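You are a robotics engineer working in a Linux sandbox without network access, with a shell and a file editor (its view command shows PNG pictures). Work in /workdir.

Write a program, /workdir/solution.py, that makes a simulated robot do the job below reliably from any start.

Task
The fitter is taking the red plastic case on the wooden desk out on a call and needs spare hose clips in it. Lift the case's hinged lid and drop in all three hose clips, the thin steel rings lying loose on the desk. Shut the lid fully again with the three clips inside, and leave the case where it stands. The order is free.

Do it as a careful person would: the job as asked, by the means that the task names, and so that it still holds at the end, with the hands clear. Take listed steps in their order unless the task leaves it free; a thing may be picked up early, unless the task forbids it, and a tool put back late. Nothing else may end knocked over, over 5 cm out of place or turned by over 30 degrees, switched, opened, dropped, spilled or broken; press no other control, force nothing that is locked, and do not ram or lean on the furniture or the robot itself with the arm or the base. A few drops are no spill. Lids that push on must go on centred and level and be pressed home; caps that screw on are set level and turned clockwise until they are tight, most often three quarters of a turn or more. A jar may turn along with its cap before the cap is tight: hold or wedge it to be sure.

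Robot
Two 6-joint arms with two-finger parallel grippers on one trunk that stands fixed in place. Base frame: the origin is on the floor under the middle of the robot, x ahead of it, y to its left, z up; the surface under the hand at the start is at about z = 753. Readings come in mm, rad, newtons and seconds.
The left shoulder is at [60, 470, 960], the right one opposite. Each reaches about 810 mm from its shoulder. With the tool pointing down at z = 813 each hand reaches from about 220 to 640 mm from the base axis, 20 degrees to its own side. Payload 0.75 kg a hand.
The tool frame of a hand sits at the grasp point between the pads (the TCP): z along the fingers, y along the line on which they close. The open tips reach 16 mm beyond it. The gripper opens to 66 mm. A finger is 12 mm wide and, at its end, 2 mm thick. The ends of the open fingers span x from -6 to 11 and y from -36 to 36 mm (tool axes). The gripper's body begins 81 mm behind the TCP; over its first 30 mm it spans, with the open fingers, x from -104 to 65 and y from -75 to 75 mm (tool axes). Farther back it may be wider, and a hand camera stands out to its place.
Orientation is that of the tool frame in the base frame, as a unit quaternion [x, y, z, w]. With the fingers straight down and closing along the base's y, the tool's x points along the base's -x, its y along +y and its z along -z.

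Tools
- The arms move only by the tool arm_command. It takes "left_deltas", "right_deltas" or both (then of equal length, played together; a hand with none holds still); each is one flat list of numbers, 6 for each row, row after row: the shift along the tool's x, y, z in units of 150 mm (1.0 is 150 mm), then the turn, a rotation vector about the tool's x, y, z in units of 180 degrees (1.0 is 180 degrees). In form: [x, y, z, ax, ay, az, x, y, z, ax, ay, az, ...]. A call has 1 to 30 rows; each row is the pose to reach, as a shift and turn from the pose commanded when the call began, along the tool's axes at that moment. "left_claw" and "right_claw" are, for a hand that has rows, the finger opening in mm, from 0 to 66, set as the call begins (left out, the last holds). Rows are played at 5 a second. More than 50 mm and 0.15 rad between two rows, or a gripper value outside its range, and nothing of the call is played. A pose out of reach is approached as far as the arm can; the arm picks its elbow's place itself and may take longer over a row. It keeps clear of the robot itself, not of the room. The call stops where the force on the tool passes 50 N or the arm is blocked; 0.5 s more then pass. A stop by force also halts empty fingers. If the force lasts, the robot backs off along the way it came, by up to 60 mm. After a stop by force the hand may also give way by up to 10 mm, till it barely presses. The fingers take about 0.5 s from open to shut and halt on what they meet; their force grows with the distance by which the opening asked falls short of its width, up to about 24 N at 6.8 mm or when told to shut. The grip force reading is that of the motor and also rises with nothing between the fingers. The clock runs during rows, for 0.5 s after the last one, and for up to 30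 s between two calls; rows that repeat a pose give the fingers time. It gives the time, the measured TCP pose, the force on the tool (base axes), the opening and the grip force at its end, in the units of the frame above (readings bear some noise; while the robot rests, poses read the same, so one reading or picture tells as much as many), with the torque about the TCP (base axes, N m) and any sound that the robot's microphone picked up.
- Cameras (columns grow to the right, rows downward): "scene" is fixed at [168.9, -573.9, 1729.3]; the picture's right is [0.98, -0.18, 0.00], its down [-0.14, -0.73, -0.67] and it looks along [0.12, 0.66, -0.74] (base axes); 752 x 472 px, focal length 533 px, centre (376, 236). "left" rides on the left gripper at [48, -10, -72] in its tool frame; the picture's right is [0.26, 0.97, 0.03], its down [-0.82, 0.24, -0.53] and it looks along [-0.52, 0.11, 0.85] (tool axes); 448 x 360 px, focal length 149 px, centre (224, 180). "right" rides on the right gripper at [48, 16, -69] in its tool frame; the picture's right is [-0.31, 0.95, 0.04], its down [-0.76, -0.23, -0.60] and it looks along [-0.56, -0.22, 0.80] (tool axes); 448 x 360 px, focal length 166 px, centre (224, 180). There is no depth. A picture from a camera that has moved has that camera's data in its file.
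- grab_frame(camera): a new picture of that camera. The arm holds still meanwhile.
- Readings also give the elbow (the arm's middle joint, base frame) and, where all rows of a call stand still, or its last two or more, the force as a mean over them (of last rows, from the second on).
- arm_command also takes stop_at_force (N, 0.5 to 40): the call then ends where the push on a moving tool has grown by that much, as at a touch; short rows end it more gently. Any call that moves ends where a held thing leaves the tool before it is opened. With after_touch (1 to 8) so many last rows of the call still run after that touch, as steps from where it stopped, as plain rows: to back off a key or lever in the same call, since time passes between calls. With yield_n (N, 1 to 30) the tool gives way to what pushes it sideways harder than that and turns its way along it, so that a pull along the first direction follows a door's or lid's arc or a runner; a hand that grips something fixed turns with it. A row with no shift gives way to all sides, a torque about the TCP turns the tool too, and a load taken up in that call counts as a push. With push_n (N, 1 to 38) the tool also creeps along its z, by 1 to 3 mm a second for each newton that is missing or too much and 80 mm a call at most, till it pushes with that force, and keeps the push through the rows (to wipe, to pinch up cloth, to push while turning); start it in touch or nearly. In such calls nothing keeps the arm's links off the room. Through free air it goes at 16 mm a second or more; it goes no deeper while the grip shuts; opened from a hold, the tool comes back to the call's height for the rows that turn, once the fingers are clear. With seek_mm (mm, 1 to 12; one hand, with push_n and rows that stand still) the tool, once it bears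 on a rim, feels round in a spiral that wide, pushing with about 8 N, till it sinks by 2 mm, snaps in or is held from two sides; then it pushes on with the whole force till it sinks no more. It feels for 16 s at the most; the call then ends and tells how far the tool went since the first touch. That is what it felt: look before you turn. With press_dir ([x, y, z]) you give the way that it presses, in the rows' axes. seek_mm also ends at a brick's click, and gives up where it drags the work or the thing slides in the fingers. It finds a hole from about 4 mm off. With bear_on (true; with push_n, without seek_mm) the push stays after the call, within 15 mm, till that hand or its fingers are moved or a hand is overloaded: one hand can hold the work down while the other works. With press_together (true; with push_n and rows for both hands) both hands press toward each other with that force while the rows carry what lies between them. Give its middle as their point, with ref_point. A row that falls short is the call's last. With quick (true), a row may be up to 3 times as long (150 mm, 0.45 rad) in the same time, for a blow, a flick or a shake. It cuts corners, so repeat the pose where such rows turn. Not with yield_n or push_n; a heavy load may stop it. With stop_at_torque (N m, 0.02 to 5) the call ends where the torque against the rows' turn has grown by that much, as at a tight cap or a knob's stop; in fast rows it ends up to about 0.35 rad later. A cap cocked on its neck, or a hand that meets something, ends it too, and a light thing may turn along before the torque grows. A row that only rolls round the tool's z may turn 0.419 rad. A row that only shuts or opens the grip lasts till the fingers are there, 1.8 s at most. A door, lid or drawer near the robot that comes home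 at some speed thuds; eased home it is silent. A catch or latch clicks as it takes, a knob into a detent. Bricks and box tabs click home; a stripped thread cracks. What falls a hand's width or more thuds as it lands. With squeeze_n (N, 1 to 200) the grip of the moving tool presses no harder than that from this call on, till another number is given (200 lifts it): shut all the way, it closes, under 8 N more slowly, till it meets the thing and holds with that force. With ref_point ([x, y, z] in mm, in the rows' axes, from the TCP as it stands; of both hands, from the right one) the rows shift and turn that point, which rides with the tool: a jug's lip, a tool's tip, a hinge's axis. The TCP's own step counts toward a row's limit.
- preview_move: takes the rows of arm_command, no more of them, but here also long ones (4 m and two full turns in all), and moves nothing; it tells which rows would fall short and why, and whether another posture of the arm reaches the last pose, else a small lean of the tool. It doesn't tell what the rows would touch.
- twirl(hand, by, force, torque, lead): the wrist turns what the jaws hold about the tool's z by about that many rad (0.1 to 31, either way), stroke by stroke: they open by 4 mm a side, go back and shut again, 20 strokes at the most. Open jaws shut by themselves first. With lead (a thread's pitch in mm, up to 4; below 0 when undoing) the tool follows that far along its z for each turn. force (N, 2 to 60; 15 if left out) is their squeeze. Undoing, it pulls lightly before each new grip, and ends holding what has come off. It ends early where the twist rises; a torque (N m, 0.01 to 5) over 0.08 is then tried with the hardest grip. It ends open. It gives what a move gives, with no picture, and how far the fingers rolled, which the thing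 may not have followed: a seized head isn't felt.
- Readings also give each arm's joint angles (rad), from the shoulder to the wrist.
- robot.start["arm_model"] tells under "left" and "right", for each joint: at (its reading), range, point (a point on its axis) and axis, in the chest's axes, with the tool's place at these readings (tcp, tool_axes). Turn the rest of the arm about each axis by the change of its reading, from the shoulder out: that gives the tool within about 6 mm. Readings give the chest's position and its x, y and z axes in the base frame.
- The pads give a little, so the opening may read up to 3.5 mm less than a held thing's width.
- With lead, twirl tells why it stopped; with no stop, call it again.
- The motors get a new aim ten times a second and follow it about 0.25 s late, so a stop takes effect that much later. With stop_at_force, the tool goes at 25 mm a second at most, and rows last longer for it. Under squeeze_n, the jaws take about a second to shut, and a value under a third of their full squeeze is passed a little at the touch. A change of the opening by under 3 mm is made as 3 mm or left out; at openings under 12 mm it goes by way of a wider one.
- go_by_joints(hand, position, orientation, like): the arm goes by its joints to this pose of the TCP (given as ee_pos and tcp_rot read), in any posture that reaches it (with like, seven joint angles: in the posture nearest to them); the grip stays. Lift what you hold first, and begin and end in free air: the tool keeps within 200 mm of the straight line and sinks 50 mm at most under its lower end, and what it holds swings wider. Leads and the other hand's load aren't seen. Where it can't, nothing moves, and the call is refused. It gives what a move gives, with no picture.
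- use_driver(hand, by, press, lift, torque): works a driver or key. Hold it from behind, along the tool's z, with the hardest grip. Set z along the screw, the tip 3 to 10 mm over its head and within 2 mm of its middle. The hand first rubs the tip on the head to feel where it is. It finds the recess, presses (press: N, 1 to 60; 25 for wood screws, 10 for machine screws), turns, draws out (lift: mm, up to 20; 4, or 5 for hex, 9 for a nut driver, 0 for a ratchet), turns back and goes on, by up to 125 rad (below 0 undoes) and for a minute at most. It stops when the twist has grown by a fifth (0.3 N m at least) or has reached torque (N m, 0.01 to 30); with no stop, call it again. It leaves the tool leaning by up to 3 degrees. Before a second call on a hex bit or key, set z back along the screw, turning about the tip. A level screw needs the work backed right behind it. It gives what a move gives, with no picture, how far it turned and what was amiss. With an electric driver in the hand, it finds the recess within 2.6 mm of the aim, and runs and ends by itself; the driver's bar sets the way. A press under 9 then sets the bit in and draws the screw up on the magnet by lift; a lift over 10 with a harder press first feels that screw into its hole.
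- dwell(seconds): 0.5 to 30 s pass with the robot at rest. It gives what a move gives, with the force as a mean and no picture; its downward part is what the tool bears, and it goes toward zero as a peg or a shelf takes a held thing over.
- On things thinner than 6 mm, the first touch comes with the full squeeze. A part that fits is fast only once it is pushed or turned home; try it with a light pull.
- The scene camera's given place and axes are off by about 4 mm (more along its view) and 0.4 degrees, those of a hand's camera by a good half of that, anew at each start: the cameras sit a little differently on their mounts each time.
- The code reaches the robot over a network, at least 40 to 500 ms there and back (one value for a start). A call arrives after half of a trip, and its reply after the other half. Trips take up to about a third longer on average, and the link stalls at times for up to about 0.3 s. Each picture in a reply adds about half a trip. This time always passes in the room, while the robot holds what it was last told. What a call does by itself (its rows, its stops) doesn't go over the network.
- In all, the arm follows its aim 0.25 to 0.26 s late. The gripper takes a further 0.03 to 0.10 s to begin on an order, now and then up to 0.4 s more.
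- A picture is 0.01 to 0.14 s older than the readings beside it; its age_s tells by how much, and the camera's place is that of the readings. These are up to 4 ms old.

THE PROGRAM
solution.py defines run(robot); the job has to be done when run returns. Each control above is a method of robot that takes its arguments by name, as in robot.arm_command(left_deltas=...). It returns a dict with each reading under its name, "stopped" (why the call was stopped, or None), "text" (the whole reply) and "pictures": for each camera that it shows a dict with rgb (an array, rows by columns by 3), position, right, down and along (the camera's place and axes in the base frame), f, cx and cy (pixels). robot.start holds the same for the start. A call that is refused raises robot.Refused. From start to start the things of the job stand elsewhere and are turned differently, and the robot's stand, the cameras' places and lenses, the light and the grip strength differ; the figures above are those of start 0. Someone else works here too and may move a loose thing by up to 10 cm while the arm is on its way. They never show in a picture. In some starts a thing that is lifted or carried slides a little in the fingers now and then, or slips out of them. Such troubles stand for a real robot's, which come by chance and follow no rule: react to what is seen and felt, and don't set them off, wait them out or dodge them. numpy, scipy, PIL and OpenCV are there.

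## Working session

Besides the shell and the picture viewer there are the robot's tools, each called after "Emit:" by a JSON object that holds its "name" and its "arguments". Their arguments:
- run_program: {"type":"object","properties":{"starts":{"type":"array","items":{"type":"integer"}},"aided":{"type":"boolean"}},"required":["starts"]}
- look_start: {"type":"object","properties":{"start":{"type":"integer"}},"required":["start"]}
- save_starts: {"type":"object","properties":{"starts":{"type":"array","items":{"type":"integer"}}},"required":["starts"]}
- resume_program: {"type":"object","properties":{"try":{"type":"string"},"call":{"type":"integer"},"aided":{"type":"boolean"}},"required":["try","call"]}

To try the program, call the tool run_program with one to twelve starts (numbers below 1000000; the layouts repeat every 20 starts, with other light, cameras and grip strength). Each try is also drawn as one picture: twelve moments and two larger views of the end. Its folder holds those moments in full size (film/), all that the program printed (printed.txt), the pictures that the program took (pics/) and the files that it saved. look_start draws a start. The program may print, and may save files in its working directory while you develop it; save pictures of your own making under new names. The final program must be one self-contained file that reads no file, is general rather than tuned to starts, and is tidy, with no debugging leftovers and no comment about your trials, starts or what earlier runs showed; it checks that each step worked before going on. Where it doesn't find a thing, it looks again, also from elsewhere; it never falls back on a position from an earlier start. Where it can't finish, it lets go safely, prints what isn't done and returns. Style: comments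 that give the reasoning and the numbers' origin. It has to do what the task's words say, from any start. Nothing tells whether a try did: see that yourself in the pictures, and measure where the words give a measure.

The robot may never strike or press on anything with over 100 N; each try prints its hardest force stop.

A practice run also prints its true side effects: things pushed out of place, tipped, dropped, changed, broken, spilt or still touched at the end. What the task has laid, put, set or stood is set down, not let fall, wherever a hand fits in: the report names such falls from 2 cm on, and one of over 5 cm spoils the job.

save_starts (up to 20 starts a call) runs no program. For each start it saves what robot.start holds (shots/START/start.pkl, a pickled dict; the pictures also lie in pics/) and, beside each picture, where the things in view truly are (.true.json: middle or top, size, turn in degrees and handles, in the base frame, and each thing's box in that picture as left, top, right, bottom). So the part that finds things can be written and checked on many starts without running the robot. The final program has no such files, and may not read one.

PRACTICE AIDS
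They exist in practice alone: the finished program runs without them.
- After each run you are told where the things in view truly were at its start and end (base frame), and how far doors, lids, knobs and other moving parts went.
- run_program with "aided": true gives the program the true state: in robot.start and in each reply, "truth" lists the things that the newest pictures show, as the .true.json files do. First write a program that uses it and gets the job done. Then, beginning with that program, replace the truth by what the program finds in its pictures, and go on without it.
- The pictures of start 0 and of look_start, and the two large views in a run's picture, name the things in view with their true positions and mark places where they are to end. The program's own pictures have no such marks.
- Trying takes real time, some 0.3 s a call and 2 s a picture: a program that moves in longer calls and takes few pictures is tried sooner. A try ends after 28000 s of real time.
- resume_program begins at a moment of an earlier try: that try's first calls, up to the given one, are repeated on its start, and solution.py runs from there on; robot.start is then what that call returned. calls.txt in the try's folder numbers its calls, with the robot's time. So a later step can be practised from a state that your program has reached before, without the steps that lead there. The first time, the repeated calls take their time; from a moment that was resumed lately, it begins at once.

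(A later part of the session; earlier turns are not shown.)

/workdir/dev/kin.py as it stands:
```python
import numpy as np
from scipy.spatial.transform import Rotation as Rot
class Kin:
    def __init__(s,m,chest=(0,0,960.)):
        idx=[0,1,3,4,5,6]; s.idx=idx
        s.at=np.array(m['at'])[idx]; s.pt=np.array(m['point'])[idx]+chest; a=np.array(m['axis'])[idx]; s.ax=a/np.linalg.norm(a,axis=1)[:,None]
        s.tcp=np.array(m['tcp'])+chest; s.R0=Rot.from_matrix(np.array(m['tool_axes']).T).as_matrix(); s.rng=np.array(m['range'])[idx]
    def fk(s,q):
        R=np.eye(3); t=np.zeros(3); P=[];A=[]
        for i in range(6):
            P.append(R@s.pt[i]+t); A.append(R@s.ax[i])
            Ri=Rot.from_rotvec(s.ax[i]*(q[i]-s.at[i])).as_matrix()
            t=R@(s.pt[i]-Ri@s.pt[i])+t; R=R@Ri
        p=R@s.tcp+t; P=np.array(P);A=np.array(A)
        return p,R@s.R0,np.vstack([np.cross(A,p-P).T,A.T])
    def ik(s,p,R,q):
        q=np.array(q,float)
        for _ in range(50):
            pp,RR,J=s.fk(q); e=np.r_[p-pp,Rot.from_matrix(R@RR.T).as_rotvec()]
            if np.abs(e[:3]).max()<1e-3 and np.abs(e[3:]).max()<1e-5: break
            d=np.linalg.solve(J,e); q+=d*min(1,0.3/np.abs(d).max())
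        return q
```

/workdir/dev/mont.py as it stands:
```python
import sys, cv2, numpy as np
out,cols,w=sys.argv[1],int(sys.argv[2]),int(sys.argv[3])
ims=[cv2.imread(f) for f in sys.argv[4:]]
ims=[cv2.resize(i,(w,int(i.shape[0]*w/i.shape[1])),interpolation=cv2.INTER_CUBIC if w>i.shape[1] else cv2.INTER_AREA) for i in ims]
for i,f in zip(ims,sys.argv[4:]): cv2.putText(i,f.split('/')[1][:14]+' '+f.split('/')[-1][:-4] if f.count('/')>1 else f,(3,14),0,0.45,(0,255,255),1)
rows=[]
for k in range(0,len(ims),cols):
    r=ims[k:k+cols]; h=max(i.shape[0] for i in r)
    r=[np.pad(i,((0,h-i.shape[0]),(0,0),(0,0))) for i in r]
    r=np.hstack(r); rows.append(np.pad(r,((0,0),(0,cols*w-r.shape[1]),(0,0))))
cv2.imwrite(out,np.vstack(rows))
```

Emit:
{"name": "run_program", "arguments": {"starts": [1,6]}}

```text
start 1: the program ran to its end; ended at 206 s after 182 calls; force stops 0; side effects: none; picture: runs/004_start1/film.png
truly, at the start (base frame, mm): tool case lid middle [557.0, -49.0, 827.0], turned to -0.0 degrees (shut 0.0, open 60.0); hose clip middle [356.0, -373.0, 752.0], turned -177.0 degrees; hose clip middle [426.0, 232.0, 752.0], turned -13.0 degrees; hose clip middle [519.0, -263.0, 752.0], turned -112.0 degrees
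truly, at the end (base frame, mm): tool case lid middle [557.0, -49.0, 827.0], turned to -0.0 degrees (shut 0.0, open 60.0); hose clip middle [356.0, -373.0, 752.0], turned -177.0 degrees; hose clip middle [426.0, 232.0, 752.0], turned -13.0 degrees; hose clip middle [519.0, -263.0, 752.0], turned -112.0 degrees
truly, parts that move: tool case lid turns from 0 (shut) to 60 (open) degrees: -0 at the start, -0 to -0 on the way, -0 at the end; far pedestal top drawer slides from 0 (shut) to 400 (open) mm: 20 at the start, 20 to 20 on the way, 20 at the end

start 6: the program ran to its end; ended at 257 s after 182 calls; force stops 0; side effects: none; picture: runs/004_start6/film.png
truly, at the start (base frame, mm): tool case lid middle [466.0, 40.0, 829.0], turned to -0.0 degrees (shut 0.0, open 60.0); hose clip middle [383.0, -311.0, 755.0], turned 157.0 degrees; hose clip middle [320.0, 237.0, 755.0], turned 25.0 degrees; hose clip middle [517.0, -170.0, 755.0], turned 106.0 degrees
truly, at the end (base frame, mm): tool case lid middle [466.0, 40.0, 829.0], turned to -0.0 degrees (shut 0.0, open 60.0); hose clip middle [383.0, -311.0, 755.0], turned 157.0 degrees; hose clip middle [320.0, 237.0, 755.0], turned 25.0 degrees; hose clip middle [517.0, -170.0, 755.0], turned 106.0 degrees
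truly, parts that move: tool case lid turns from 0 (shut) to 60 (open) degrees: -0 at the start, -0 to -0 on the way, -0 at the end; far pedestal top drawer slides from 0 (shut) to 400 (open) mm: 20 at the start, 20 to 20 on the way, 20 at the end; middle pedestal top drawer slides from 0 (shut) to 400 (open) mm: 0 at the start, 0 to 0 on the way, 0 at the end
```

```bash
cd /workdir; cat > dev/a2.py <<'E'
import pickle,sys; sys.path.insert(0,'dev')
from kin import *
np.set_printoptions(precision=1, suppress=True, linewidth=180)
d=sys.argv[1]
st,log=pickle.load(open(d+'/log.pkl','rb')); rec=pickle.load(open(d+'/rec.pkl','rb'))
prev=None
for n,kind,pc,Rc,p,R,q,F,stp in rec[int(sys.argv[2]):int(sys.argv[3])]:
    K=Kin(st['arm_model'][n]); q=np.array(q)[K.idx]
    qc=K.ik(pc,Rc,q); pf=K.fk(q)[0]
    print(n[0],kind[0],(pc-prev[0]).round() if prev else '', 'err',p-pc,'dq',np.round((q-qc)*1000),'step',np.round((qc-prev[1])*1000) if prev else '', 'F',F)
    prev=(pc,qc)
E
python3 dev/a2.py runs/004_start1 0 66
```

```text
l m  err [3.2 2.2 3.6] dq [ -6.   1. -17.  -3.  14.   6.] step  F [0.9 0.7 7.4]
l d [0. 0. 0.] err [3.2 1.3 1.1] dq [ -5.   6. -10.  -3.  -2.   6.] step [-0. -0. -0.  0.  0. -0.] F [-2.2  1.3  5.8]
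l d [0. 0. 0.] err [3.2 1.3 1.1] dq [ -5.   6. -10.  -3.  -2.   6.] step [0. 0. 0. 0. 0. 0.] F [-0.2  0.9  6.3]
l m [  0.   0. -40.] err [4.8 0.9 4.7] dq [ -5.   0. -18.  -2.  11.  -1.] step [   0.   81.   67.   -0. -149.    0.] F [ 0.7 -1.   7.3]
l m [0. 0. 5.] err [ 3.2  1.2 -2.1] dq [-5. 13. -9. -2. -6. -2.] step [ -0. -11.  -7.   0.  19.  -0.] F [ 5.5 -2.8 -1.6]
l m [0. 0. 5.] err [ 0.1  1.8 -8.9] dq [-5. 24. -1. -2. -6. -2.] step [  0. -11.  -8.   0.  19.  -0.] F [ 3.6 -0.6 -7.7]
l m [0. 0. 5.] err [ -2.3   2.4 -12.3] dq [-5. 28.  7. -2. -5. -2.] step [  0. -11.  -8.   0.  19.  -0.] F [  2.3  -0.8 -11.6]
l m [0. 0. 5.] err [ -2.5   2.4 -12.4] dq [-5. 28.  7. -3. -5. -2.] step [  0. -10.  -8.   0.  19.  -0.] F [  1.4  -0.5 -11.4]
l m [0. 0. 5.] err [ -2.5   2.4 -11.9] dq [-5. 25.  9. -3. -5. -2.] step [ -0. -10.  -9.   0.  19.  -0.] F [  1.    0.  -10.2]
l m [ 0.  0. 20.] err [ -1.9   2.6 -12.8] dq [-5. 26. 11. -3. -8. -1.] step [ -0. -37. -37.   0.  74.  -0.] F [  2.5   0.8 -11.2]
l m [40.  0.  0.] err [-2.6 -0.1 -1.4] dq [ 3. -6. 13. -7. -8.  6.] step [ -27.  121. -139.   21.   18.  -41.] F [-11.9   0.9  -2.6]
l m [-5.  0.  0.] err [ 3.  -0.  -3.6] dq [-2. 16. -6. -4. -5.  2.] step [  3. -15.  18.  -2.  -3.   5.] F [ 9.4 -0.6  1. ]
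l m [-5.  0.  0.] err [  2.3   1.1 -10. ] dq [-3. 31. -7. -4. -2.  2.] step [  3. -15.  18.  -2.  -3.   5.] F [14.4 -2.  -2.3]
l m [-10.   0.   0.] err [ 1.3  0.7 -8.8] dq [-0. 26. -5. -4.  1.  2.] step [  7. -30.  35.  -5.  -5.  10.] F [14.5 -1.1 -1.5]
l m [-20.   0.   0.] err [ 3.1  1.2 -6.9] dq [ -3.  29. -14.  -3.   8.   1.] step [ 14. -61.  68. -11.  -7.  22.] F [14.9 -0.9 -0.9]
l m [ 0. 40.  0.] err [-0.2 -3.4 -7.9] dq [ 13.  24.  -2. -15.   3.  19.] step [-140.  -19.   20.  112.    6. -217.] F [14.4 -2.6 -1.3]
l m [ 0. -5.  0.] err [-0.9  0.4 -8. ] dq [ 1. 21. -1. -3.  4.  3.] step [ 18.   1.  -2. -14.  -2.  27.] F [12.5  1.5 -1. ]
l m [ 0. -5.  0.] err [-1.5  0.7 -8.1] dq [-1. 19.  1. -3.  3.  3.] step [ 18.   2.  -2. -14.  -1.  27.] F [ 8.9  1.2 -2. ]
l m [  0. -10.   0.] err [-2.5  1.2 -8. ] dq [-1. 15.  5. -4.  3.  3.] step [ 35.   4.  -5. -28.  -2.  55.] F [ 7.7 -0.6 -1.8]
l m [  0. -20.   0.] err [-4.   3.1 -5.7] dq [-6.  3. 11. -2.  4. -2.] step [ 69.  12. -13. -56.  -1. 108.] F [-3.5  2.1 -3.8]
l d [0. 0. 0.] err [-3.9  2.8 -5.5] dq [-5.  3. 11. -3.  4. -1.] step [ 0. -0. -0. -0.  0.  0.] F [-5.   2.4 -4.3]
l m [-17. -31.  14.] err [-1.7  3.1 -0. ] dq [-5. -8. 10. -2. -5.  9.] step [  91.   49. -158.   -0.  308. -467.] F [-11.7   4.1  -3.2]
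l d [0. 0. 0.] err [-1.8  3.2 -0. ] dq [-3. -8. 10. -6. -2.  9.] step [ 0.  0. -0.  0.  0.  0.] F [-12.1   4.6  -3.6]
l d [0. 0. 0.] err [-1.8  3.2 -0. ] dq [-3. -8. 10. -6. -2.  9.] step [0. 0. 0. 0. 0. 0.] F [-11.6   4.8  -3.1]
l m [  0.   0. -40.] err [0.3 1.7 6.4] dq [ -1. -13.  -7.  -8.  16.   7.] step [   0.   60.   78.   -0. -138.    0.] F [0.9 0.6 6.4]
l m [0. 0. 5.] err [-1.6  1.8 -0.7] dq [-0. -4.  5. -8.  1.  7.] step [-0. -9. -9.  0. 17. -0.] F [-2.2  3.1 -2.2]
l m [0. 0. 5.] err [-3.7  1.9 -5.5] dq [ 2.  4. 11. -9.  1.  9.] step [-0. -8. -9.  0. 17. -0.] F [-2.8  2.9 -6.8]
l m [0. 0. 5.] err [-2.9  2.  -7.5] dq [ 2. 14.  8. -9.  1.  9.] step [-0. -8. -9.  0. 17. -0.] F [-3.1  1.1 -7.3]
l m [0. 0. 5.] err [ -2.6   1.7 -10.6] dq [ 2. 22.  9. -9. -2.  9.] step [ -0.  -8. -10.   0.  17.  -0.] F [-0.7 -0.1 -8.8]
l m [0. 0. 5.] err [ -2.3   1.4 -12.6] dq [ 2. 27.  7. -9. -2.  9.] step [ -0.  -7. -10.   0.  17.  -0.] F [  1.9  -0.2 -10.4]
l m [ 0.  0. 20.] err [ -0.6   1.4 -14.3] dq [ 2. 33.  9. -9. -8.  9.] step [ -0. -27. -42.   0.  69.  -0.] F [ 2.  -1.3 -9.6]
l m [40.  0.  0.] err [-2.   0.5 -1. ] dq [  6.  -4.   8. -11.  -3.  11.] step [ -35.  119. -142.   12.   22.  -40.] F [-11.8   3.2  -3.5]
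l m [-5.  0.  0.] err [ 3.5  0.9 -2.6] dq [ -0.  17. -10.  -8.   1.   5.] step [  4. -15.  18.  -1.  -4.   5.] F [ 6.9 -1.   3.6]
l m [-5.  0.  0.] err [ 3.8  1.9 -7.9] dq [ -4.  31. -12.  -6.   5.   2.] step [  4. -15.  18.  -1.  -3.   5.] F [12.7 -2.4  0.6]
l m [-10.   0.   0.] err [ 2.5  1.6 -8.8] dq [ -3.  33. -13.  -5.  11.   2.] step [  8. -30.  36.  -3.  -6.  10.] F [15.8 -3.7  1. ]
l m [-20.   0.   0.] err [ 2.1  1.  -7.5] dq [ -1.  30. -11.  -6.  11.   6.] step [ 18. -60.  69.  -6.  -9.  21.] F [15.3 -3.6  0.7]
l m [ 0. 40.  0.] err [-0.5 -1.8 -6.7] dq [ 10.  22.  -5. -12.   8.  17.] step [-126.  -31.   35.   42.   -1. -146.] F [14.7 -3.7 -0.3]
l m [ 0. -5.  0.] err [-1.2  1.1 -6.8] dq [ 1. 18. -1. -6.  8.  8.] step [16.  3. -3. -5. -0. 19.] F [10.1 -1.3 -1.6]
l m [ 0. -5.  0.] err [-2.3  1.3 -6.6] dq [ 1. 15.  2. -7.  8.  8.] step [16.  3. -4. -5. -0. 19.] F [ 4.9  0.1 -3. ]
l m [  0. -10.   0.] err [-3.5  1.6 -5.6] dq [ 0.  8.  8. -6.  8. 10.] step [ 32.   7.  -8. -11.  -0.  37.] F [-5.4  3.2 -3.1]
l m [  0. -20.   0.] err [-2.6  2.1  0.4] dq [-1. -7.  5. -6.  7.  7.] step [ 62.  18. -20. -21.   1.  72.] F [-11.    4.3  -2.4]
l d [0. 0. 0.] err [-2.5  1.6  0.3] dq [-0. -7.  5. -8.  7.  7.] step [ 0. -0. -0.  0.  0. -0.] F [-11.3   6.   -1.8]
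l m [ 63. -72. -11.] err [-4.3  1.9 -0.5] dq [ 2. -8.  9. -7. 12.  5.] step [ 110.  214. -199.    0. -134.  444.] F [-11.1   6.4   0.1]
l d [0. 0. 0.] err [-3.9  1.7 -0.3] dq [ 2. -8.  9. -9. 11. 10.] step [-0. -0.  0.  0. -0. -0.] F [-11.4   6.    0.2]
l d [0. 0. 0.] err [-3.9  1.7 -0.3] dq [ 2. -8.  9. -9. 11. 10.] step [0. 0. 0. 0. 0. 0.] F [-12.    7.   -0.5]
l m [  0.   0. -40.] err [-0.2 -0.1  4.3] dq [ 2. -7. -5. -9. 11.  8.] step [   0.   57.   69.   -0. -126.    0.] F [ 1.  -0.5  6.4]
l m [ 0.  0. 20.] err [ -2.2   1.1 -13. ] dq [ 2. 25.  7. -9. -5.  9.] step [ -0. -30. -32.   0.  63.  -0.] F [-3.8  0.3 -7.3]
l m [40.  0.  0.] err [-1.1  2.4 -1.7] dq [-2. -2.  8. -5. -3.  1.] step [ -40.  110. -159.   22.   49.  -52.] F [-14.4   5.4  -1.9]
l m [-10.   0.   0.] err [  1.8   2.8 -11.3] dq [ -6.  30. -10.  -2.   7.  -2.] step [  9. -28.  41.  -5. -14.  12.] F [12.4 -5.   0.7]
l m [-20.   0.   0.] err [  2.7   2.4 -15. ] dq [ -6.  41. -17.  -3.  10.  -2.] step [ 20. -55.  79. -11. -25.  26.] F [15.7 -6.2 -1.1]
l m [ 0. 40.  0.] err [ -1.   -2.1 -15. ] dq [  9.  36.  -5. -12.   3.  15.] step [ -99.  -42.   59.   57.  -14. -134.] F [15.8 -5.5 -1.6]
l m [  0. -10.   0.] err [ -2.8   3.7 -15.4] dq [-5. 27. 10. -3. -1. -1.] step [ 25.   9. -13. -15.   2.  35.] F [ 3.6 -0.6 -5.5]
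l m [  0. -20.   0.] err [-0.3  3.6 -4.2] dq [-7.  6.  4. -2.  1. -1.] step [ 49.  21. -29. -29.   7.  67.] F [-9.5  4.5 -2.9]
l d [0. 0. 0.] err [-0.2  3.  -3.9] dq [-5.  6.  2. -3.  1. -1.] step [ 0. -0. -0. -0.  0.  0.] F [-9.8  5.5 -3.3]
l m [ -67. -111.   25.] err [-0.8  2.1 -3. ] dq [  1.  -5.  18. -10. -14.  14.] step [ 290.  128. -326.  -20.  490.  -40.] F [-13.    9.   -4.1]
l d [0. 0. 0.] err [-1.2  1.6 -3. ] dq [  3.  -3.  14. -10. -11.  14.] step [-0.  0. -0.  0.  0. -0.] F [-13.2  10.7  -4.3]
l d [0. 0. 0.] err [-1.2  1.6 -3. ] dq [  3.  -3.  14. -10. -11.  14.] step [0. 0. 0. 0. 0. 0.] F [-12.1  10.4  -4. ]
l m [  0.   0. -40.] err [-0.8  1.4  2.9] dq [  3.  -8.   3. -10.   3.  12.] step [  -0.   40.   79.   -0. -119.    0.] F [ 0.9 -0.8  5.9]
l m [ 0.  0. 20.] err [ -2.4   2.5 -11.2] dq [  3.  14.  18. -10. -12.  12.] step [ -0. -22. -37.   0.  59.  -0.] F [-6.5  4.6 -5.5]
l m [40.  0.  0.] err [-2.9  0.7 -4.9] dq [  8.  -2.  22. -14. -16.  12.] step [ -54.  105. -164.    6.   60.  -55.] F [-14.    9.7  -3.7]
l m [-10.   0.   0.] err [  0.8   2.4 -14. ] dq [ -2.  28.   2. -11.  -3.   4.] step [ 13. -27.  44.  -1. -16.  13.] F [12.8 -9.3  2.2]
l m [-20.   0.   0.] err [  1.3   2.4 -19.3] dq [-3. 43. -3. -6.  1. -0.] step [ 27. -52.  82.  -3. -30.  28.] F [ 16.5 -11.6   0. ]
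l m [ 0. 40.  0.] err [  0.   -3.6 -15.7] dq [ 10.  47. -18.  -9.   9.  15.] step [-75. -74. 113.   8. -38. -78.] F [ 14.2 -10.1  -1. ]
l m [  0. -10.   0.] err [ -0.4   1.4 -12.5] dq [ 1. 27.  1. -7. -1.  2.] step [ 19.  18. -26.  -2.   9.  20.] F [-4.2  4.2 -6.8]
l m [  0. -20.   0.] err [ 0.4  2.1 -1.2] dq [-1.  1.  2. -5.  1.  0.] step [ 37.  37. -56.  -4.  19.  39.] F [-12.5  11.3  -2.5]
l d [0. 0. 0.] err [ 0.6  1.6 -1.4] dq [-1.  2. -0. -5.  1.  0.] step [ 0.  0. -0. -0.  0.  0.] F [-12.7  11.6  -2.5]
```

```bash
cd /workdir; cat > dev/a3.py <<'E'
import pickle,sys,json; sys.path.insert(0,'dev')
import numpy as np
np.set_printoptions(precision=1, suppress=True, linewidth=180)
st,log=pickle.load(open('runs/003_start1/log.pkl','rb'))
for n,kw,r in log:
    if r.get('pictures'): 
        print(n,list(r['pictures']),[t['name'] for t in r['truth']])
        for t in r['truth']:
            if 'clip' not in t['name'] and 'lid' not in t['name']: print('   ',t)
for s in range(20):
    T={}
    for c in ['scene','left','right']:
        for t in json.load(open(f'shots/{s}/pics/000_{c}.true.json'))['things']: T[t['name']]=t
    l=T['tool case lid']; ax=np.array(l['axis']); H=np.array(l['handles'][0]); P=np.array(l['pivot']); C=np.array(l['centre']); z0=T['hose clip']['foot_top_z'][0]
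    d=H-P; r=np.linalg.norm(d); a=np.degrees(np.arcsin(d[2]/r))-l['now']
    c=C-P; rc=np.linalg.norm(c); ac=np.degrees(np.arcsin(c[2]/rc))-l['now']
    print(s,'r %.0f hz %.1f | c %.0f cz %.1f | pivot z %.0f yaw %.1f'%(r,r*np.sin(np.radians(a)),rc*np.cos(np.radians(ac)),rc*np.sin(np.radians(ac)),P[2]-z0,np.degrees(np.arctan2(-d[1],-d[0]))),[ (k,v.get('size')) for k,v in T.items() if 'lid' not in k and 'clip' not in k])
# platform corners
def ray(s,u,v):
    p=pickle.load(open(f'shots/{s}/start.pkl','rb'))['pictures']['scene']
    d=p['along']+p['right']*(u-p['cx'])/p['f']+p['down']*(v-p['cy'])/p['f']; return p['position'],d/np.linalg.norm(d)
def tri(rs):
    A=sum(np.eye(3)-np.outer(d,d) for o,d in rs); b=sum((np.eye(3)-np.outer(d,d))@o for o,d in rs); return np.linalg.solve(A,b)
print(tri([ray(8,17,318),ray(9,863-752,341),ray(12,112,162),ray(13,812-752,358),ray(16,95,385),ray(17,998-752,130)]))
print(tri([ray(8,551,140),ray(9,1311-752,126),ray(0,302,139),ray(13,1375-752,137),ray(16,505,138)]))
E
python3 dev/a3.py
```

```text
grab_frame ['left'] ['tool case lid', 'hose clip', 'hose clip', 'hose clip', 'threading die', 'red tool case']
    {'name': 'threading die', 'centre': [439.0, -111.0, 759.0], 'size': [40.0, 40.0, 15.0], 'yaw': -97.0, 'tilt': 0, 'foot_top_z': [752.0, 767.0]}
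    {'name': 'red tool case', 'centre': [558.0, -49.0, 776.0], 'size': [234.0, 361.0, 58.0], 'yaw': -94.0, 'tilt': 0, 'foot_top_z': [747.0, 805.0]}
grab_frame ['scene'] ['tool case lid', 'hose clip', 'hose clip', 'hose clip', 'threading die', 'red tool case']
    {'name': 'threading die', 'centre': [439.0, -111.0, 759.0], 'size': [40.0, 40.0, 15.0], 'yaw': -97.0, 'tilt': 0, 'foot_top_z': [752.0, 767.0]}
    {'name': 'red tool case', 'centre': [558.0, -49.0, 776.0], 'size': [234.0, 361.0, 58.0], 'yaw': -94.0, 'tilt': 0, 'foot_top_z': [747.0, 805.0]}
grab_frame ['left'] ['tool case lid', 'hose clip', 'hose clip', 'hose clip', 'threading die', 'red tool case']
    {'name': 'threading die', 'centre': [439.0, -111.0, 759.0], 'size': [40.0, 40.0, 15.0], 'yaw': -97.0, 'tilt': 0, 'foot_top_z': [752.0, 767.0]}
    {'name': 'red tool case', 'centre': [558.0, -49.0, 776.0], 'size': [234.0, 361.0, 58.0], 'yaw': -94.0, 'tilt': 0, 'foot_top_z': [747.0, 805.0]}
grab_frame ['scene'] ['tool case lid', 'hose clip', 'hose clip', 'hose clip', 'threading die', 'red tool case']
    {'name': 'threading die', 'centre': [439.0, -111.0, 759.0], 'size': [40.0, 40.0, 15.0], 'yaw': -97.0, 'tilt': 0, 'foot_top_z': [752.0, 767.0]}
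    {'name': 'red tool case', 'centre': [558.0, -49.0, 776.0], 'size': [234.0, 361.0, 58.0], 'yaw': -94.0, 'tilt': 0, 'foot_top_z': [747.0, 805.0]}
0 r 368 hz 8.3 | c 178 cz 19.8 | pivot z 59 yaw 7.1 []
1 r 373 hz 9.0 | c 181 cz 20.0 | pivot z 60 yaw -4.2 []
2 r 374 hz 9.0 | c 181 cz 20.0 | pivot z 60 yaw -6.1 []
3 r 343 hz 8.0 | c 167 cz 18.9 | pivot z 55 yaw 1.0 []
4 r 333 hz 7.9 | c 161 cz 17.6 | pivot z 54 yaw 4.0 []
5 r 364 hz 8.0 | c 177 cz 19.0 | pivot z 59 yaw 5.4 []
6 r 369 hz 9.0 | c 179 cz 20.0 | pivot z 59 yaw 2.5 []
7 r 376 hz 9.0 | c 182 cz 20.0 | pivot z 61 yaw 1.5 []
8 r 332 hz 8.0 | c 161 cz 18.0 | pivot z 54 yaw -8.8 []
9 r 360 hz 8.0 | c 174 cz 20.0 | pivot z 58 yaw 6.9 []
10 r 344 hz 7.5 | c 167 cz 18.2 | pivot z 56 yaw 8.8 []
11 r 337 hz 8.0 | c 163 cz 18.0 | pivot z 55 yaw 2.4 []
12 r 336 hz 7.3 | c 163 cz 17.4 | pivot z 55 yaw -17.7 []
13 r 328 hz 7.0 | c 160 cz 17.0 | pivot z 54 yaw -1.7 []
14 r 366 hz 9.0 | c 177 cz 20.0 | pivot z 59 yaw -12.5 []
15 r 343 hz 7.2 | c 167 cz 18.1 | pivot z 56 yaw -2.7 []
16 r 361 hz 7.4 | c 175 cz 18.7 | pivot z 59 yaw -6.4 []
17 r 340 hz 7.0 | c 165 cz 18.0 | pivot z 55 yaw -2.2 []
18 r 339 hz 7.7 | c 164 cz 17.5 | pivot z 55 yaw 3.4 []
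19 r 335 hz 7.9 | c 162 cz 18.6 | pivot z 54 yaw -1.2 []
[ 191.  -597.1  847.7]
[188.8 579.8 851.9]
```

```bash
cd /workdir; cat > dev/a4.py <<'E'
import pickle,sys; sys.path.insert(0,'dev')
from kin import *
np.set_printoptions(precision=1, suppress=True, linewidth=180)
for d in sys.argv[1:]:
  st,log=pickle.load(open(d+'/log.pkl','rb')); rec=pickle.load(open(d+'/rec.pkl','rb'))
  for arm in ('left','right'):
    K=Kin(st['arm_model'][arm]); D=[]; prev=None
    for n,kind,pc,Rc,p,R,q,F,stp in rec:
        if n!=arm: continue
        q=np.array(q)[K.idx]; q=K.ik(p,R,q); qc=K.ik(pc,Rc,q)
        w=p-200*R[:,2]; reach=np.hypot(w[0]-60,abs(w[1])-470)
        if prev is not None and kind=='move': D.append(np.r_[q-qc,q-prev,reach/1000])
        prev=q
    D=np.array(D); out=[]
    for j in range(6):
        o=[]
        for sg in (1,-1):
            m=(D[:,6+j]*sg>0.008)&(abs(D[:,6+j])<0.2)
            if j==1:
                A=np.c_[np.ones(m.sum()),D[m,12]-.4]; c=np.linalg.lstsq(A,D[m,j],rcond=None)[0]; o.append('%.0f%+.0fr(%.1f)'%(c[0]*1e3,c[1]*1e3,1e3*np.std(D[m,j]-A@c)))
            else: o.append('%.0f(%.1f)'%(1e3*D[m,j].mean(),1e3*D[m,j].std()))
        out.append('/'.join(o))
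    print(d[-7:],arm[0],' | '.join(out))
E
python3 dev/a4.py runs/004_start1 runs/004_start6; python3 dev/a2.py runs/004_start6 91 115
```

```text
_start1 l -3(2.9)/5(4.7) | -8-8r(4.8)/37+91r(3.3) | -7(6.3)/11(6.0) | -10(5.0)/-4(3.4) | -5(4.7)/9(5.5) | 1(5.0)/10(6.6)
_start1 r -1(3.4)/5(4.2) | -6+31r(5.5)/31+123r(7.5) | -13(6.7)/8(10.8) | -8(6.7)/-3(3.7) | 1(8.0)/12(7.1) | -2(6.2)/7(7.1)
_start6 l -3(2.0)/4(2.3) | -7+35r(2.9)/37+99r(2.5) | -8(6.5)/12(4.4) | -7(3.4)/-2(4.4) | -3(3.8)/9(4.5) | -3(4.2)/7(3.7)
_start6 r -2(4.1)/6(2.5) | -5+14r(4.5)/34+133r(6.5) | -14(5.9)/8(3.9) | -7(5.6)/-2(5.1) | -1(2.6)/11(5.1) | 1(5.9)/7(4.5)
r m  err [-4.3 -4.5  0.3] dq [  3. -13.  11. -14.  14.  14.] step  F [-10.5  -9.8  -1.5]
r d [0. 0. 0.] err [-3.2 -3.6 -0. ] dq [  3.  -9.   9. -14.  10.  14.] step [ 0.  0. -0. -0.  0.  0.] F [-10.9  -9.8  -1.7]
r d [0. 0. 0.] err [-3.2 -3.6 -0. ] dq [  3.  -9.   9. -14.  10.  14.] step [0. 0. 0. 0. 0. 0.] F [-10.1  -9.5  -1.5]
r m [  0.   0. -40.] err [-0.4 -1.2  7. ] dq [  3. -13.  -6. -14.  17.  14.] step [  -0.   46.   78.   -0. -124.    0.] F [ 1.5 -0.5  5.6]
r m [0. 0. 5.] err [-1.  -1.5  0.2] dq [  3.  -5.   5. -14.   0.  14.] step [ 0. -7. -9.  0. 15. -0.] F [-3.1 -3.8  1. ]
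r m [0. 0. 5.] err [-1.8 -1.9 -3.5] dq [  3.   1.   9. -14.  -1.  14.] step [ 0. -6. -9.  0. 15. -0.] F [-9.1 -8.5 -3.2]
r m [0. 0. 5.] err [-1.9 -2.2 -6.7] dq [  3.   7.   9. -14.   1.  13.] step [ 0. -6. -9.  0. 15. -0.] F [-7.9 -6.2 -5.1]
r m [0. 0. 5.] err [-1.4 -1.7 -8.4] dq [  3.  13.   5. -14.   1.  13.] step [ -0.  -6. -10.   0.  15.  -0.] F [-5.7 -4.7 -5.9]
r m [0. 0. 5.] err [ -1.3  -1.8 -11.1] dq [  3.  19.   6. -14.  -0.  11.] step [ -0.  -6. -10.   0.  16.  -0.] F [-5.2 -2.6 -7. ]
r m [ 0.  0. 20.] err [ -1.   -1.5 -18.6] dq [  3.  34.   8. -12.  -4.  11.] step [ -0. -20. -42.   0.  62.  -0.] F [-0.9  0.8 -8.2]
r m [40.  0.  0.] err [-2.2 -0.9 -2. ] dq [  5.  -4.  10. -13.  -2.   9.] step [ -58.  102. -145.   27.   43.  -70.] F [-13.8  -8.2  -5. ]
r m [-5.  0.  0.] err [ 3.2 -0.9 -3.7] dq [ -4.  15. -12.  -8.   4.   3.] step [  7. -13.  19.  -3.  -6.   8.] F [6.7 3.8 3.7]
r m [-5.  0.  0.] err [  2.2  -0.2 -10.9] dq [ 1. 28. -9. -7.  7.  6.] step [  7. -13.  19.  -3.  -6.   8.] F [12.6  6.3  3.3]
r m [-10.   0.   0.] err [  2.2  -0.3 -14.7] dq [-2. 37. -9. -7.  6.  6.] step [ 14. -26.  37.  -7. -11.  17.] F [15.4 10.3  1. ]
r m [-20.   0.   0.] err [  2.2   0.5 -13.1] dq [  1.  36. -13.  -9.   8.   7.] step [ 30. -50.  70. -14. -20.  37.] F [16.  10.4  0.5]
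r m [ 0. 40.  0.] err [-2.  -2.5 -1.2] dq [ 1. -5. 11. -9. -1.  8.] step [  75.   83. -116.  -35.   35.   90.] F [-10.8 -10.5  -3.4]
r m [ 0. -5.  0.] err [-0.6  2.4 -1.1] dq [  9.   8. -10. -14.   8.  16.] step [ -9. -11.  16.   4.  -5. -10.] F [2.  2.9 3.1]
r m [ 0. -5.  0.] err [-0.1  1.4 -5.9] dq [  7.  19. -12. -15.   9.  12.] step [ -9. -11.  15.   4.  -5. -11.] F [8.3 9.  3.5]
r m [  0. -10.   0.] err [ -0.2   2.7 -14.3] dq [  9.  36.  -9. -16.   8.  16.] step [-18. -21.  30.   9.  -9. -22.] F [13.9 13.2  1. ]
r m [  0. -20.   0.] err [  0.    2.4 -13.8] dq [  8.  36.  -9. -14.   7.  14.] step [-39. -40.  56.  18. -16. -47.] F [13.  12.2  1. ]
r d [0. 0. 0.] err [  0.2   1.6 -13.9] dq [  6.  34.  -8. -14.   7.  13.] step [ 0.  0. -0. -0.  0.  0.] F [13.6 12.6  1. ]
r m [ 76.  19. -12.] err [-1.2 -0.4 -1.7] dq [  4.  -0.   5. -10.   1.  -4.] step [ -60.  352. -529.    1.  335.  854.] F [-16.4 -11.4  -4.8]
r d [0. 0. 0.] err [-0.7 -0.  -2.1] dq [  4.   3.   0. -10.   3.   2.] step [ 0.  0. -0. -0.  0.  0.] F [-18.4 -11.   -5.1]
r d [0. 0. 0.] err [-0.7 -0.  -2.1] dq [  4.   3.   0. -10.   3.   2.] step [0. 0. 0. 0. 0. 0.] F [-18.5 -11.6  -5.2]
```

```bash
cd /workdir; cat > dev/tr.py <<'E'
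import pickle,json,numpy as np,cv2
from scipy.spatial.transform import Rotation as Rot
np.set_printoptions(precision=2, suppress=True, linewidth=180)
def proj(p,X):
    d=np.asarray(X,float)-p['position']; z=d@p['along']
    return np.stack([p['cx']+p['f']*(d@p['right'])/z,p['cy']+p['f']*(d@p['down'])/z],-1)
def load(s):
    d=pickle.load(open(f'shots/{s}/start.pkl','rb'))
    th=json.load(open(f'shots/{s}/pics/000_scene.true.json'))['things']
    return d,th
def truecase(th):
    l=[t for t in th if 'lid' in t['name']][0]; c=[t for t in th if 'clip' in t['name']]
    H=np.array(l['handles'][0]); P=np.array(l['pivot']); d=P-H
    yaw=np.arctan2(d[1],d[0]); L=np.linalg.norm(d)/1.031
    z0=P[2]-0.166*L
    fw=np.array([np.cos(yaw),np.sin(yaw),0]); o=P-fw*L/2
    return np.array([o[0],o[1],z0,yaw,L,np.radians(l['now'])])
E
cat > dev/a5.py <<'E'
import sys; sys.path.insert(0,'dev')
from tr import *
ims=[]
for s in [1,6,12,13,8,5]:
    d,th=load(s); x,y,z,yaw,L,a=truecase(th); p=d['pictures']['scene']
    R=Rot.from_euler('z',yaw).as_matrix(); Rl=R@Rot.from_euler('y',a).as_matrix(); P=np.array([x,y,z])+R@np.array([.5,0,.166])*L
    u,v=np.meshgrid(np.arange(-120,10,.25)/100,np.arange(40,-40,-.25)/100)
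    X=P+np.stack([u,v,0*u+.11],-1)*L@Rl.T
    m=proj(p,X).astype(np.float32)-.5
    im=cv2.remap(p['rgb'],m[...,0],m[...,1],cv2.INTER_CUBIC)
    im[::40,::4]=255; im[::4,::40]=255
    ims.append(im)
cv2.imwrite('dev/m.png',np.vstack([np.hstack(ims[:3]),np.hstack(ims[3:])])[...,::-1])
E
python3 dev/a5.py; python3 dev/mont.py dev/m2.png 1 1344 runs/003_start1/pics/007_left.png
```

```text
(no output)
```

View /workdir/dev/m.png

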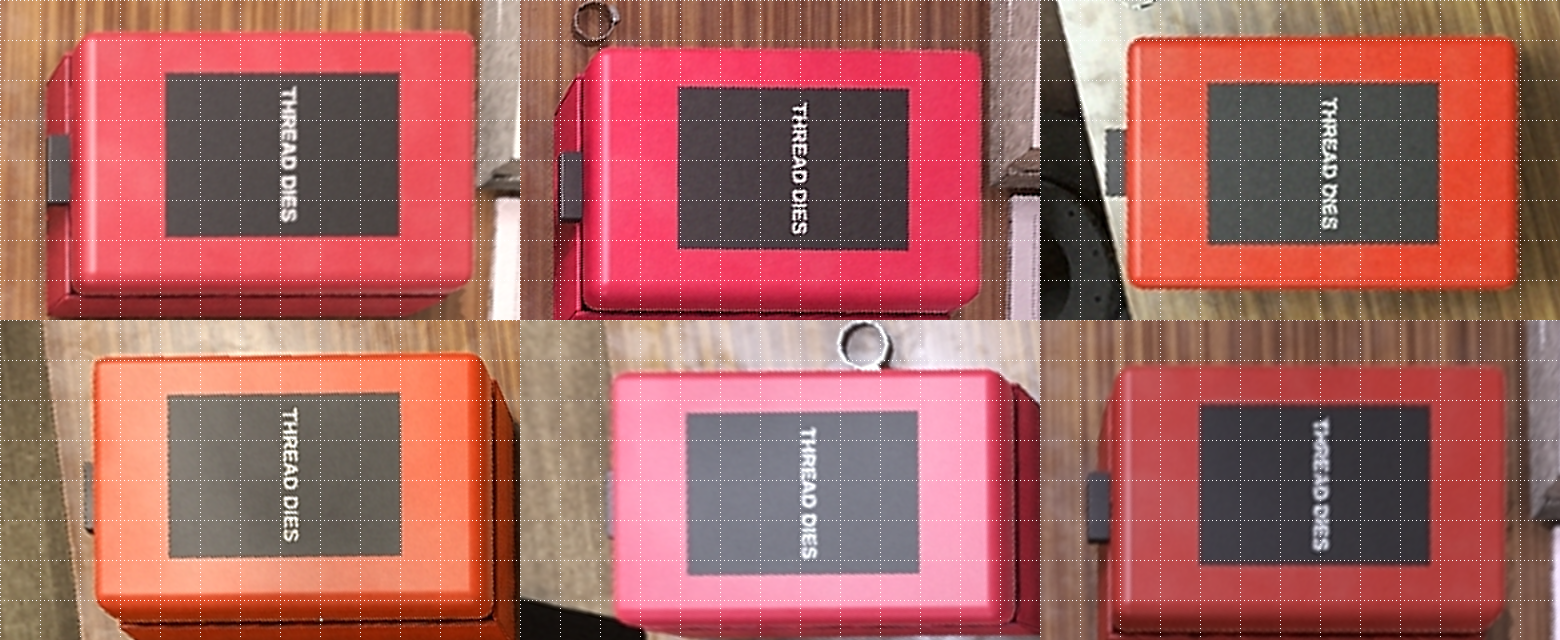

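```bash
cd /workdir; mkdir -p src; cat > src/a_geom.py <<'E'
import copy

import cv2
import numpy as np
from scipy.ndimage import map_coordinates
from scipy.optimize import least_squares
from scipy.spatial.transform import Rotation

UP = np.array([0.0, 0.0, 1.0])
rad = np.radians


class GiveUp(Exception):
    """A step cannot be done; the message says which."""


# ---------------------------------------------------------------- geometry

def unit(v):
    v = np.asarray(v, float)
    return v / np.linalg.norm(v, axis=-1, keepdims=True)


def turn(vector):
    """Rotation matrix of a rotation vector."""
    return cv2.Rodrigues(np.asarray(vector, float))[0]


def rotvec(matrix):
    return Rotation.from_matrix(matrix).as_rotvec()


def rot_y(angle):
    return turn([0, angle, 0])


def rot_z(angle):
    return turn([0, 0, angle])


def heading(angle):
    return np.array([np.cos(angle), np.sin(angle), 0.0])


def tool_frame(lean_to, lean, yaw):
    """Fingers down with the camera looking towards `yaw`, then swung by `lean`
    so that they point towards the compass direction `lean_to`."""
    return turn(lean * np.cross(heading(lean_to), UP)) @ rot_z(yaw) @ rot_y(np.pi)


def box_corners(xs, ys, zs):
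    return np.array([[x, y, z] for x in xs for y in ys for z in zs], float)


class View:
    """A picture with its camera; a hand's view also knows the hand's pose and opening."""

    def __init__(self, picture, hand=None):
        self.rgb = np.asarray(picture["rgb"])[..., :3].astype(np.float32)
        self.origin = np.array(picture["position"], float)
        self.axes = np.column_stack([picture[k] for k in ("right", "down", "along")])
        self.f = picture["f"]
        self.centre = np.array([picture["cx"], picture["cy"]]) - 0.5
        self.tcp, self.tool, self.opening = hand or (None, None, None)

    def moved(self, error):
        """The same view with the hand shifted by error[:3] and turned by error[3:] about the TCP."""
        other, R = copy.copy(self), turn(error[3:6])
        other.tcp = self.tcp + error[:3]
        other.origin = other.tcp + R @ (self.origin - self.tcp)
        other.axes, other.tool = R @ self.axes, R @ self.tool
        return other

    def project(self, points):
        c = (np.asarray(points) - self.origin) @ self.axes
        return self.centre + self.f * c[..., :2] / np.maximum(c[..., 2:], 1.0)

    def rays(self, pixels):
        d = (np.asarray(pixels, float) - self.centre) / self.f
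        return np.concatenate([d, np.ones_like(d[..., :1])], -1) @ self.axes.T

    def on_plane(self, pixels, z):
        d = self.rays(pixels)
        return self.origin + d * (z - self.origin[2]) / np.minimum(d[..., 2:], -1e-3)

    def shows(self, pixels):
        """Which pixels lie in the picture and are not covered by the hand's own fingers."""
        h, w = self.rgb.shape[:2]
        u, v = pixels[..., 0], pixels[..., 1]
        free = (u > 1) & (u < w - 2) & (v > 1) & (v < h - 2)
        if self.tcp is None:
            return free
        eye, d = (self.origin - self.tcp) @ self.tool, self.rays(pixels) @ self.tool
        # A finger is a wedge that ends 16 mm past the TCP and grows towards its root;
        # each ray is tested where it crosses the finger's near and far face.
        for face in (8.0, -6.0):
            hit = eye + d * (face - eye[0]) / np.minimum(d[..., :1], -1e-3)
            back, out = 20 - hit[..., 2], np.abs(hit[..., 1]) - self.opening / 2
            free &= ~((back > 0) & (out > -5 - 0.08 * back) & (out < 6 + 1.2 * back))
        return free


def sample(image, pixels):
    return map_coordinates(image, [pixels[..., 1], pixels[..., 0]], order=1, mode="nearest")


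E
cat > src/b_case.py <<'E'
# ---------------------------------------------------------------- the case

def redness(rgb):
    """About 0 on grey and black, 0.1 to 0.25 on the wood, 0.3 to 0.7 on the red plastic."""
    r, g = rgb[..., 0], rgb[..., 1]
    return (r - g) / (r + g + 30)


class Case:
    """Place, size and lid angle of the case.

    Its own frame starts on the desk under its middle, x towards the hinge, y to the left.
    The lid's frame starts on the hinge.  The proportions are measured off pictures of the
    case and given in case lengths, since only its overall size varies.
    """
    HALF_WIDTH, RIM, HINGE, LID_TOP, ROUND = 0.324, 0.161, 0.166, 0.110, 0.04
    TAB_FRONT, TAB_UNDER, TAB_TOP, TAB_HALF = -1.06, 0.009, 0.037, 0.0875
    BASE = box_corners((-0.5, 0.5), (-HALF_WIDTH, HALF_WIDTH), (0, RIM))
    TAB = box_corners((TAB_FRONT, -1), (-TAB_HALF, TAB_HALF), (TAB_UNDER, TAB_TOP))
    LABEL = box_corners((-0.79, -0.21), (-0.2025, 0.2025), (LID_TOP,))
    LID = (box_corners((ROUND - 1, -ROUND), (ROUND - HALF_WIDTH, HALF_WIDTH - ROUND),
                       (ROUND, LID_TOP - ROUND))[:, None]
           + ROUND * unit(box_corners(*[(-1, -0.4, 0.4, 1)] * 3))).reshape(-1, 3)

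    def __init__(self, values):
        self.values = np.array(values, float)
        self.origin = self.values[:3]
        self.desk, self.yaw, self.length, self.angle = self.values[2:]
        self.axes = rot_z(self.yaw)
        self.hinge = self.base([0.5, 0, self.HINGE])
        self.lid_axes = self.axes @ rot_y(self.angle)

    def with_angle(self, angle):
        return Case([*self.values[:5], angle])

    def base(self, points):
        return self.origin + self.length * np.asarray(points, float) @ self.axes.T

    def lid(self, points):
        return self.hinge + self.length * np.asarray(points, float) @ self.lid_axes.T

    def place(self, points, on_lid):
        return np.where(on_lid[:, None], self.lid(points), self.base(points))

    def outline(self, view):
        """Points where red plastic borders on something else in this view: in their part's frame,
        whether that is the lid, and the picture direction from red to not red."""
        eye = (view.origin - self.hinge) @ self.lid_axes / self.length
        parts = {"base": (self.BASE, False), "lid": (self.LID, True), "tab": (self.TAB, True)}
        if eye[2] > self.LID_TOP + 0.08:
            parts["label"] = (self.LABEL, True)
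        hulls = {}
        for name, (corners, on_lid) in parts.items():
            px = view.project(self.lid(corners) if on_lid else self.base(corners))
            order = cv2.convexHull(px.astype(np.float32), returnPoints=False)[:, 0]
            hulls[name] = corners[order], px[order]

        def covered(name, px):
            a = hulls[name][1]
            e, d = np.roll(a, -1, 0) - a, px[:, None] - a
            return (e[:, 0] * d[..., 1] - e[:, 1] * d[..., 0] >= 0).all(1)

        found = []
        for name, (corners, px) in hulls.items():
            on_lid, dark = parts[name][1], name in ("tab", "label")
            if name == "tab" and eye[0] > -0.98:
                continue
            for i in range(len(px)):
                edge = px[i] - px[i - 1]
                n = min(int(np.linalg.norm(edge) / (2 if name == "tab" else 5)), 40)
                if n == 0:
                    continue
                t = (np.arange(n)[:, None] + 0.5) / n
                points = corners[i - 1] + t * (corners[i] - corners[i - 1])
                normal = unit([edge[1], -edge[0]])
                beyond = view.project(self.lid(points) if on_lid else self.base(points)) + 2 * normal
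                red = covered("base", beyond) | covered("lid", beyond)
                keep = red if dark else ~red & ~covered("tab", beyond - 3 * normal)
                found += [(p, on_lid, -normal if dark else normal) for p in points[keep]]
        return tuple(np.array(column) for column in zip(*found))


def fit_outline(model, values, spread, searches=(12, 7, 4, 2.5)):
    """Fit model(values) -> (case, view) to the edges of the red plastic.

    `spread` is how far each value is expected to be off, `searches` how many pixels to either side
    each round looks.  Returns the values and the share of the outline that lies on a true edge.
    """
    prior = values = np.array(values, float)
    spread = np.array(spread, float)
    red = cv2.GaussianBlur(redness(model(values)[1].rgb), (0, 0), 0.8)
    share = 0.0
    for search in searches:
        case, view = model(values)
        points, on_lid, normals = case.outline(view)
        px = view.project(case.place(points, on_lid))
        steps = np.arange(-search - 1, search + 1.1, 0.5)
        lines = px[:, None] + steps[:, None] * normals[:, None]
        profile, free = sample(red, lines), view.shows(lines)
        drop = (profile[:, :-4] - profile[:, 4:]) * (free[:, :-4] & free[:, 4:])
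        best = np.argmax(drop * (1 - 0.5 * (steps[2:-2] / search) ** 2), axis=1)
        near = np.abs(np.arange(drop.shape[1]) - best[:, None]) <= 2
        weight = np.maximum(drop, 1e-6) ** 2 * near
        offset = (weight * steps[2:-2]).sum(1) / weight.sum(1)
        seen = view.shows(px)
        good = seen & (drop[np.arange(len(px)), best] > 0.04)
        if good.sum() < 20:
            return values, 0.0
        target = px + offset[:, None] * normals

        def misses(x):
            c, v = model(prior + x * spread)
            return ((v.project(c.place(points[good], on_lid[good])) - target[good]) * normals[good]).sum(1)

        def cost(x):
            # Cauchy loss; neighbouring points err together, so each counts for half.
            m, scale = misses(x), search / 4
            return np.r_[0.5 * scale * np.sign(m) * np.sqrt(np.log1p((m / scale) ** 2)), x]

        x = least_squares(cost, (values - prior) / spread, max_nfev=15).x
        values = prior + x * spread
        share = (np.abs(misses(x)) < 1.5).sum() / seen.sum()
    return values, share


def find_case(view, desk):
    """The case in a scene picture, or None: its label is a large hole in a patch of red."""
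    red = cv2.GaussianBlur(redness(view.rgb), (0, 0), 1.2)
    guesses = []
    for level in np.arange(0.12, 0.5, 0.06):
        contours, tree = cv2.findContours((red > level).astype(np.uint8), cv2.RETR_CCOMP,
                                          cv2.CHAIN_APPROX_NONE)
        for contour, links in zip(contours, tree[0] if contours else []):
            if links[3] < 0 or len(contour) < 80:
                continue
            xy = view.on_plane(contour[:, 0], desk + 100)[:, :2].astype(np.float32)
            middle, (a, b), degrees = cv2.minAreaRect(xy)
            if not (160 < max(a, b) < 260 and 110 < min(a, b) < 185
                    and cv2.contourArea(xy) > 0.75 * a * b):
                continue
            # The tab is on the end that faces the robot.
            yaw = (rad(degrees + (0 if a > b else 90)) + np.pi / 2) % np.pi - np.pi / 2
            if all(np.hypot(*(np.array(middle) - g[:2])) > 20 for g in guesses):
                guesses.append([*middle, desk, yaw, min(a, b) / 0.405])
    fits = [fit_outline(lambda v: (Case(v), view), [*guess, rad(angle)], [30, 30, 4, 0.2, 25, 0.2])
            for guess in guesses for angle in (0, 8, 18)]
    values, share = max(fits, key=lambda fit: fit[1], default=(None, 0))
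    return Case(values) if share > 0.55 else None


E
cat > dev/t1.py <<'E'
import sys,time; sys.path.insert(0,'dev')
from tr import *
exec(open('src/a_geom.py').read()+open('src/b_case.py').read())
for s in range(20):
    d,th=load(s); T=truecase(th); v=View(d['pictures']['scene']); t=time.time()
    c=find_case(v,751)
    if c is None: print(s,None); continue
    _,sh=fit_outline(lambda x:(Case(x),v),c.values,[30,30,4,.2,25,.2],(2.5,))
    e=c.values-T; e[[3,5]]*=57.3
    print(s,e,'share %.2f'%sh,'tab',c.lid([-1.03,0,.024])-Case(T).lid([-1.03,0,.024]),'%.1fs'%(time.time()-t))
E
python3 dev/t1.py
```

```text
0 [ 7.17  0.09 -2.16 -0.04 -2.17  0.39] share 0.97 tab [ 8.59  0.4  -0.34] 0.1s
1 [-0.86  2.99  4.14  0.13 -0.52  0.37] share 0.99 tab [-0.56  2.53  6.43] 0.1s
2 [ 9.34  2.62  7.34  0.05 -7.16  0.99] share 0.99 tab [13.29  2.02 12.34] 0.1s
3 [11.73  4.08 -5.1   0.27 -3.26 -0.12] share 0.75 tab [13.31  3.3  -6.93] 0.1s
4 [ -5.13 -11.92   7.34  -0.03  -9.89   0.81] share 0.96 tab [  0.85 -11.41   8.05] 0.1s
5 [ -7.58 -10.97   9.67  -0.02  -7.3    0.33] share 0.98 tab [ -3.68 -10.52  10.36] 0.1s
6 [-7.39 -9.21  1.61 -0.39 -4.39  0.37] share 0.98 tab [-5.05 -7.84  3.14] 0.1s
7 [  4.75   2.91   0.54  -0.29 -11.31   1.87] share 0.98 tab [11.19  4.02 10.25] 0.1s
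8 [  0.18 -10.2   -0.53   0.59  -3.29   0.58] share 0.99 tab [  1.74 -12.2    2.17] 0.1s
9 None
10 [ 0.32 -0.22  0.91  0.02 -3.78  0.11] share 0.99 tab [2.36 0.04 0.18] 0.1s
11 [-1.54 10.03 -2.57  0.04 -3.63  0.4 ] share 0.99 tab [ 0.46 10.01 -0.93] 0.2s
12 [ 2.23 -4.16  0.18 -0.02  4.34 -6.1 ] share 0.98 tab [ -3.26  -2.35 -34.51] 0.1s
13 [ 3.71  4.36 -0.09  0.55 -0.69 -0.01] share 1.00 tab [ 4.04  2.72 -0.26] 0.2s
14 [-1.53  6.82  3.93 -0.37 -7.83  0.84] share 0.88 tab [2.94 7.03 7.71] 0.1s
15 [ 0.31 -2.74 -3.07  0.09 -1.85  0.51] share 0.88 tab [ 1.64 -3.08 -0.59] 0.1s
16 None
17 [  3.6  -14.69  -5.04  -0.12  -4.96   0.93] share 0.94 tab [  6.42 -14.44  -0.56] 0.1s
18 None
19 [ 2.99 -9.29 -0.13 -0.31 -0.99  0.2 ] share 0.91 tab [ 3.68 -8.4   0.73] 0.1s
```

```bash
cd /workdir; cat >> dev/tr.py <<'E'
def draw_case(case,view,k=2):
    im=cv2.resize(view.rgb.astype(np.uint8),None,fx=k,fy=k,interpolation=cv2.INTER_CUBIC)
    pts,ol,n=case.outline(view); px=view.project(case.place(pts,ol)); ok=view.shows(px)
    for p,o in zip(px,ok): cv2.circle(im,tuple(np.clip(((p+.5)*k),-1e4,1e4).astype(int)),1,(0,255,0) if o else (0,0,255),-1)
    return im
def grid(ims,cols,path='dev/m.png'):
    h=max(i.shape[0] for i in ims); w=max(i.shape[1] for i in ims)
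    ims=[i if i.ndim==3 else np.dstack([i]*3) for i in ims]
    ims=[np.pad(np.clip(i,0,255).astype(np.uint8),((0,h-i.shape[0]),(0,w-i.shape[1]),(0,0))) for i in ims]
    ims+=[np.zeros_like(ims[0])]*(-len(ims)%cols)
    cv2.imwrite(path,np.vstack([np.hstack(ims[i:i+cols]) for i in range(0,len(ims),cols)])[...,::-1])
def label(im,t):
    im=np.ascontiguousarray(np.clip(im,0,255).astype(np.uint8)); cv2.putText(im,str(t),(3,13),0,0.45,(255,255,0),1); return im
E
cat > dev/t2.py <<'E'
import sys,time; sys.path.insert(0,'dev')
from tr import *
exec(open('src/a_geom.py').read()+open('src/b_case.py').read())
ims=[]
for s in (9,16,12):
    d,th=load(s); T=truecase(th); v=View(d['pictures']['scene'])
    c=v.project(Case(T).base([0,0,.2]))
    ims.append(cv2.getRectSubPix(draw_case(Case(T),v),(520,440),tuple(c*2)))
    ims.append(cv2.getRectSubPix(cv2.resize(redness(v.rgb)*400,None,fx=2,fy=2),(520,440),tuple(c*2)))
    for a in (0,8,18):
        g=T.copy(); g[5]=rad(a); x,sh=fit_outline(lambda x:(Case(x),v),g,[30,30,4,.2,25,.2]); print(s,a,x-T,sh)
grid(ims[::2]+ims[1::2],3)
E
python3 dev/t2.py
```

```text
9 0 [ 0.33  3.34  0.04 -0.    0.23 -0.  ] 0.9939393939393939
9 8 [ 0.4   3.34  0.04 -0.    0.34 -0.  ] 0.9878048780487805
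9 18 [ 0.36  3.25  0.03 -0.    0.02  0.  ] 1.0
16 0 [ 1.72 12.79  0.18  0.   -0.83  0.  ] 0.9513513513513514
16 8 [ 1.75 12.82  0.18 -0.   -0.83  0.  ] 0.9508196721311475
16 18 [ 1.77 12.74  0.18  0.   -0.92  0.  ] 0.9513513513513514
12 0 [ 1.19 -4.41  0.06  0.    7.7  -0.16] 0.9383259911894273
12 8 [ 1.34 -4.41  0.05  0.    7.13 -0.15] 0.9347826086956522
12 18 [ 2.15 -4.21  0.03 -0.    4.56 -0.11] 0.9563106796116505
```

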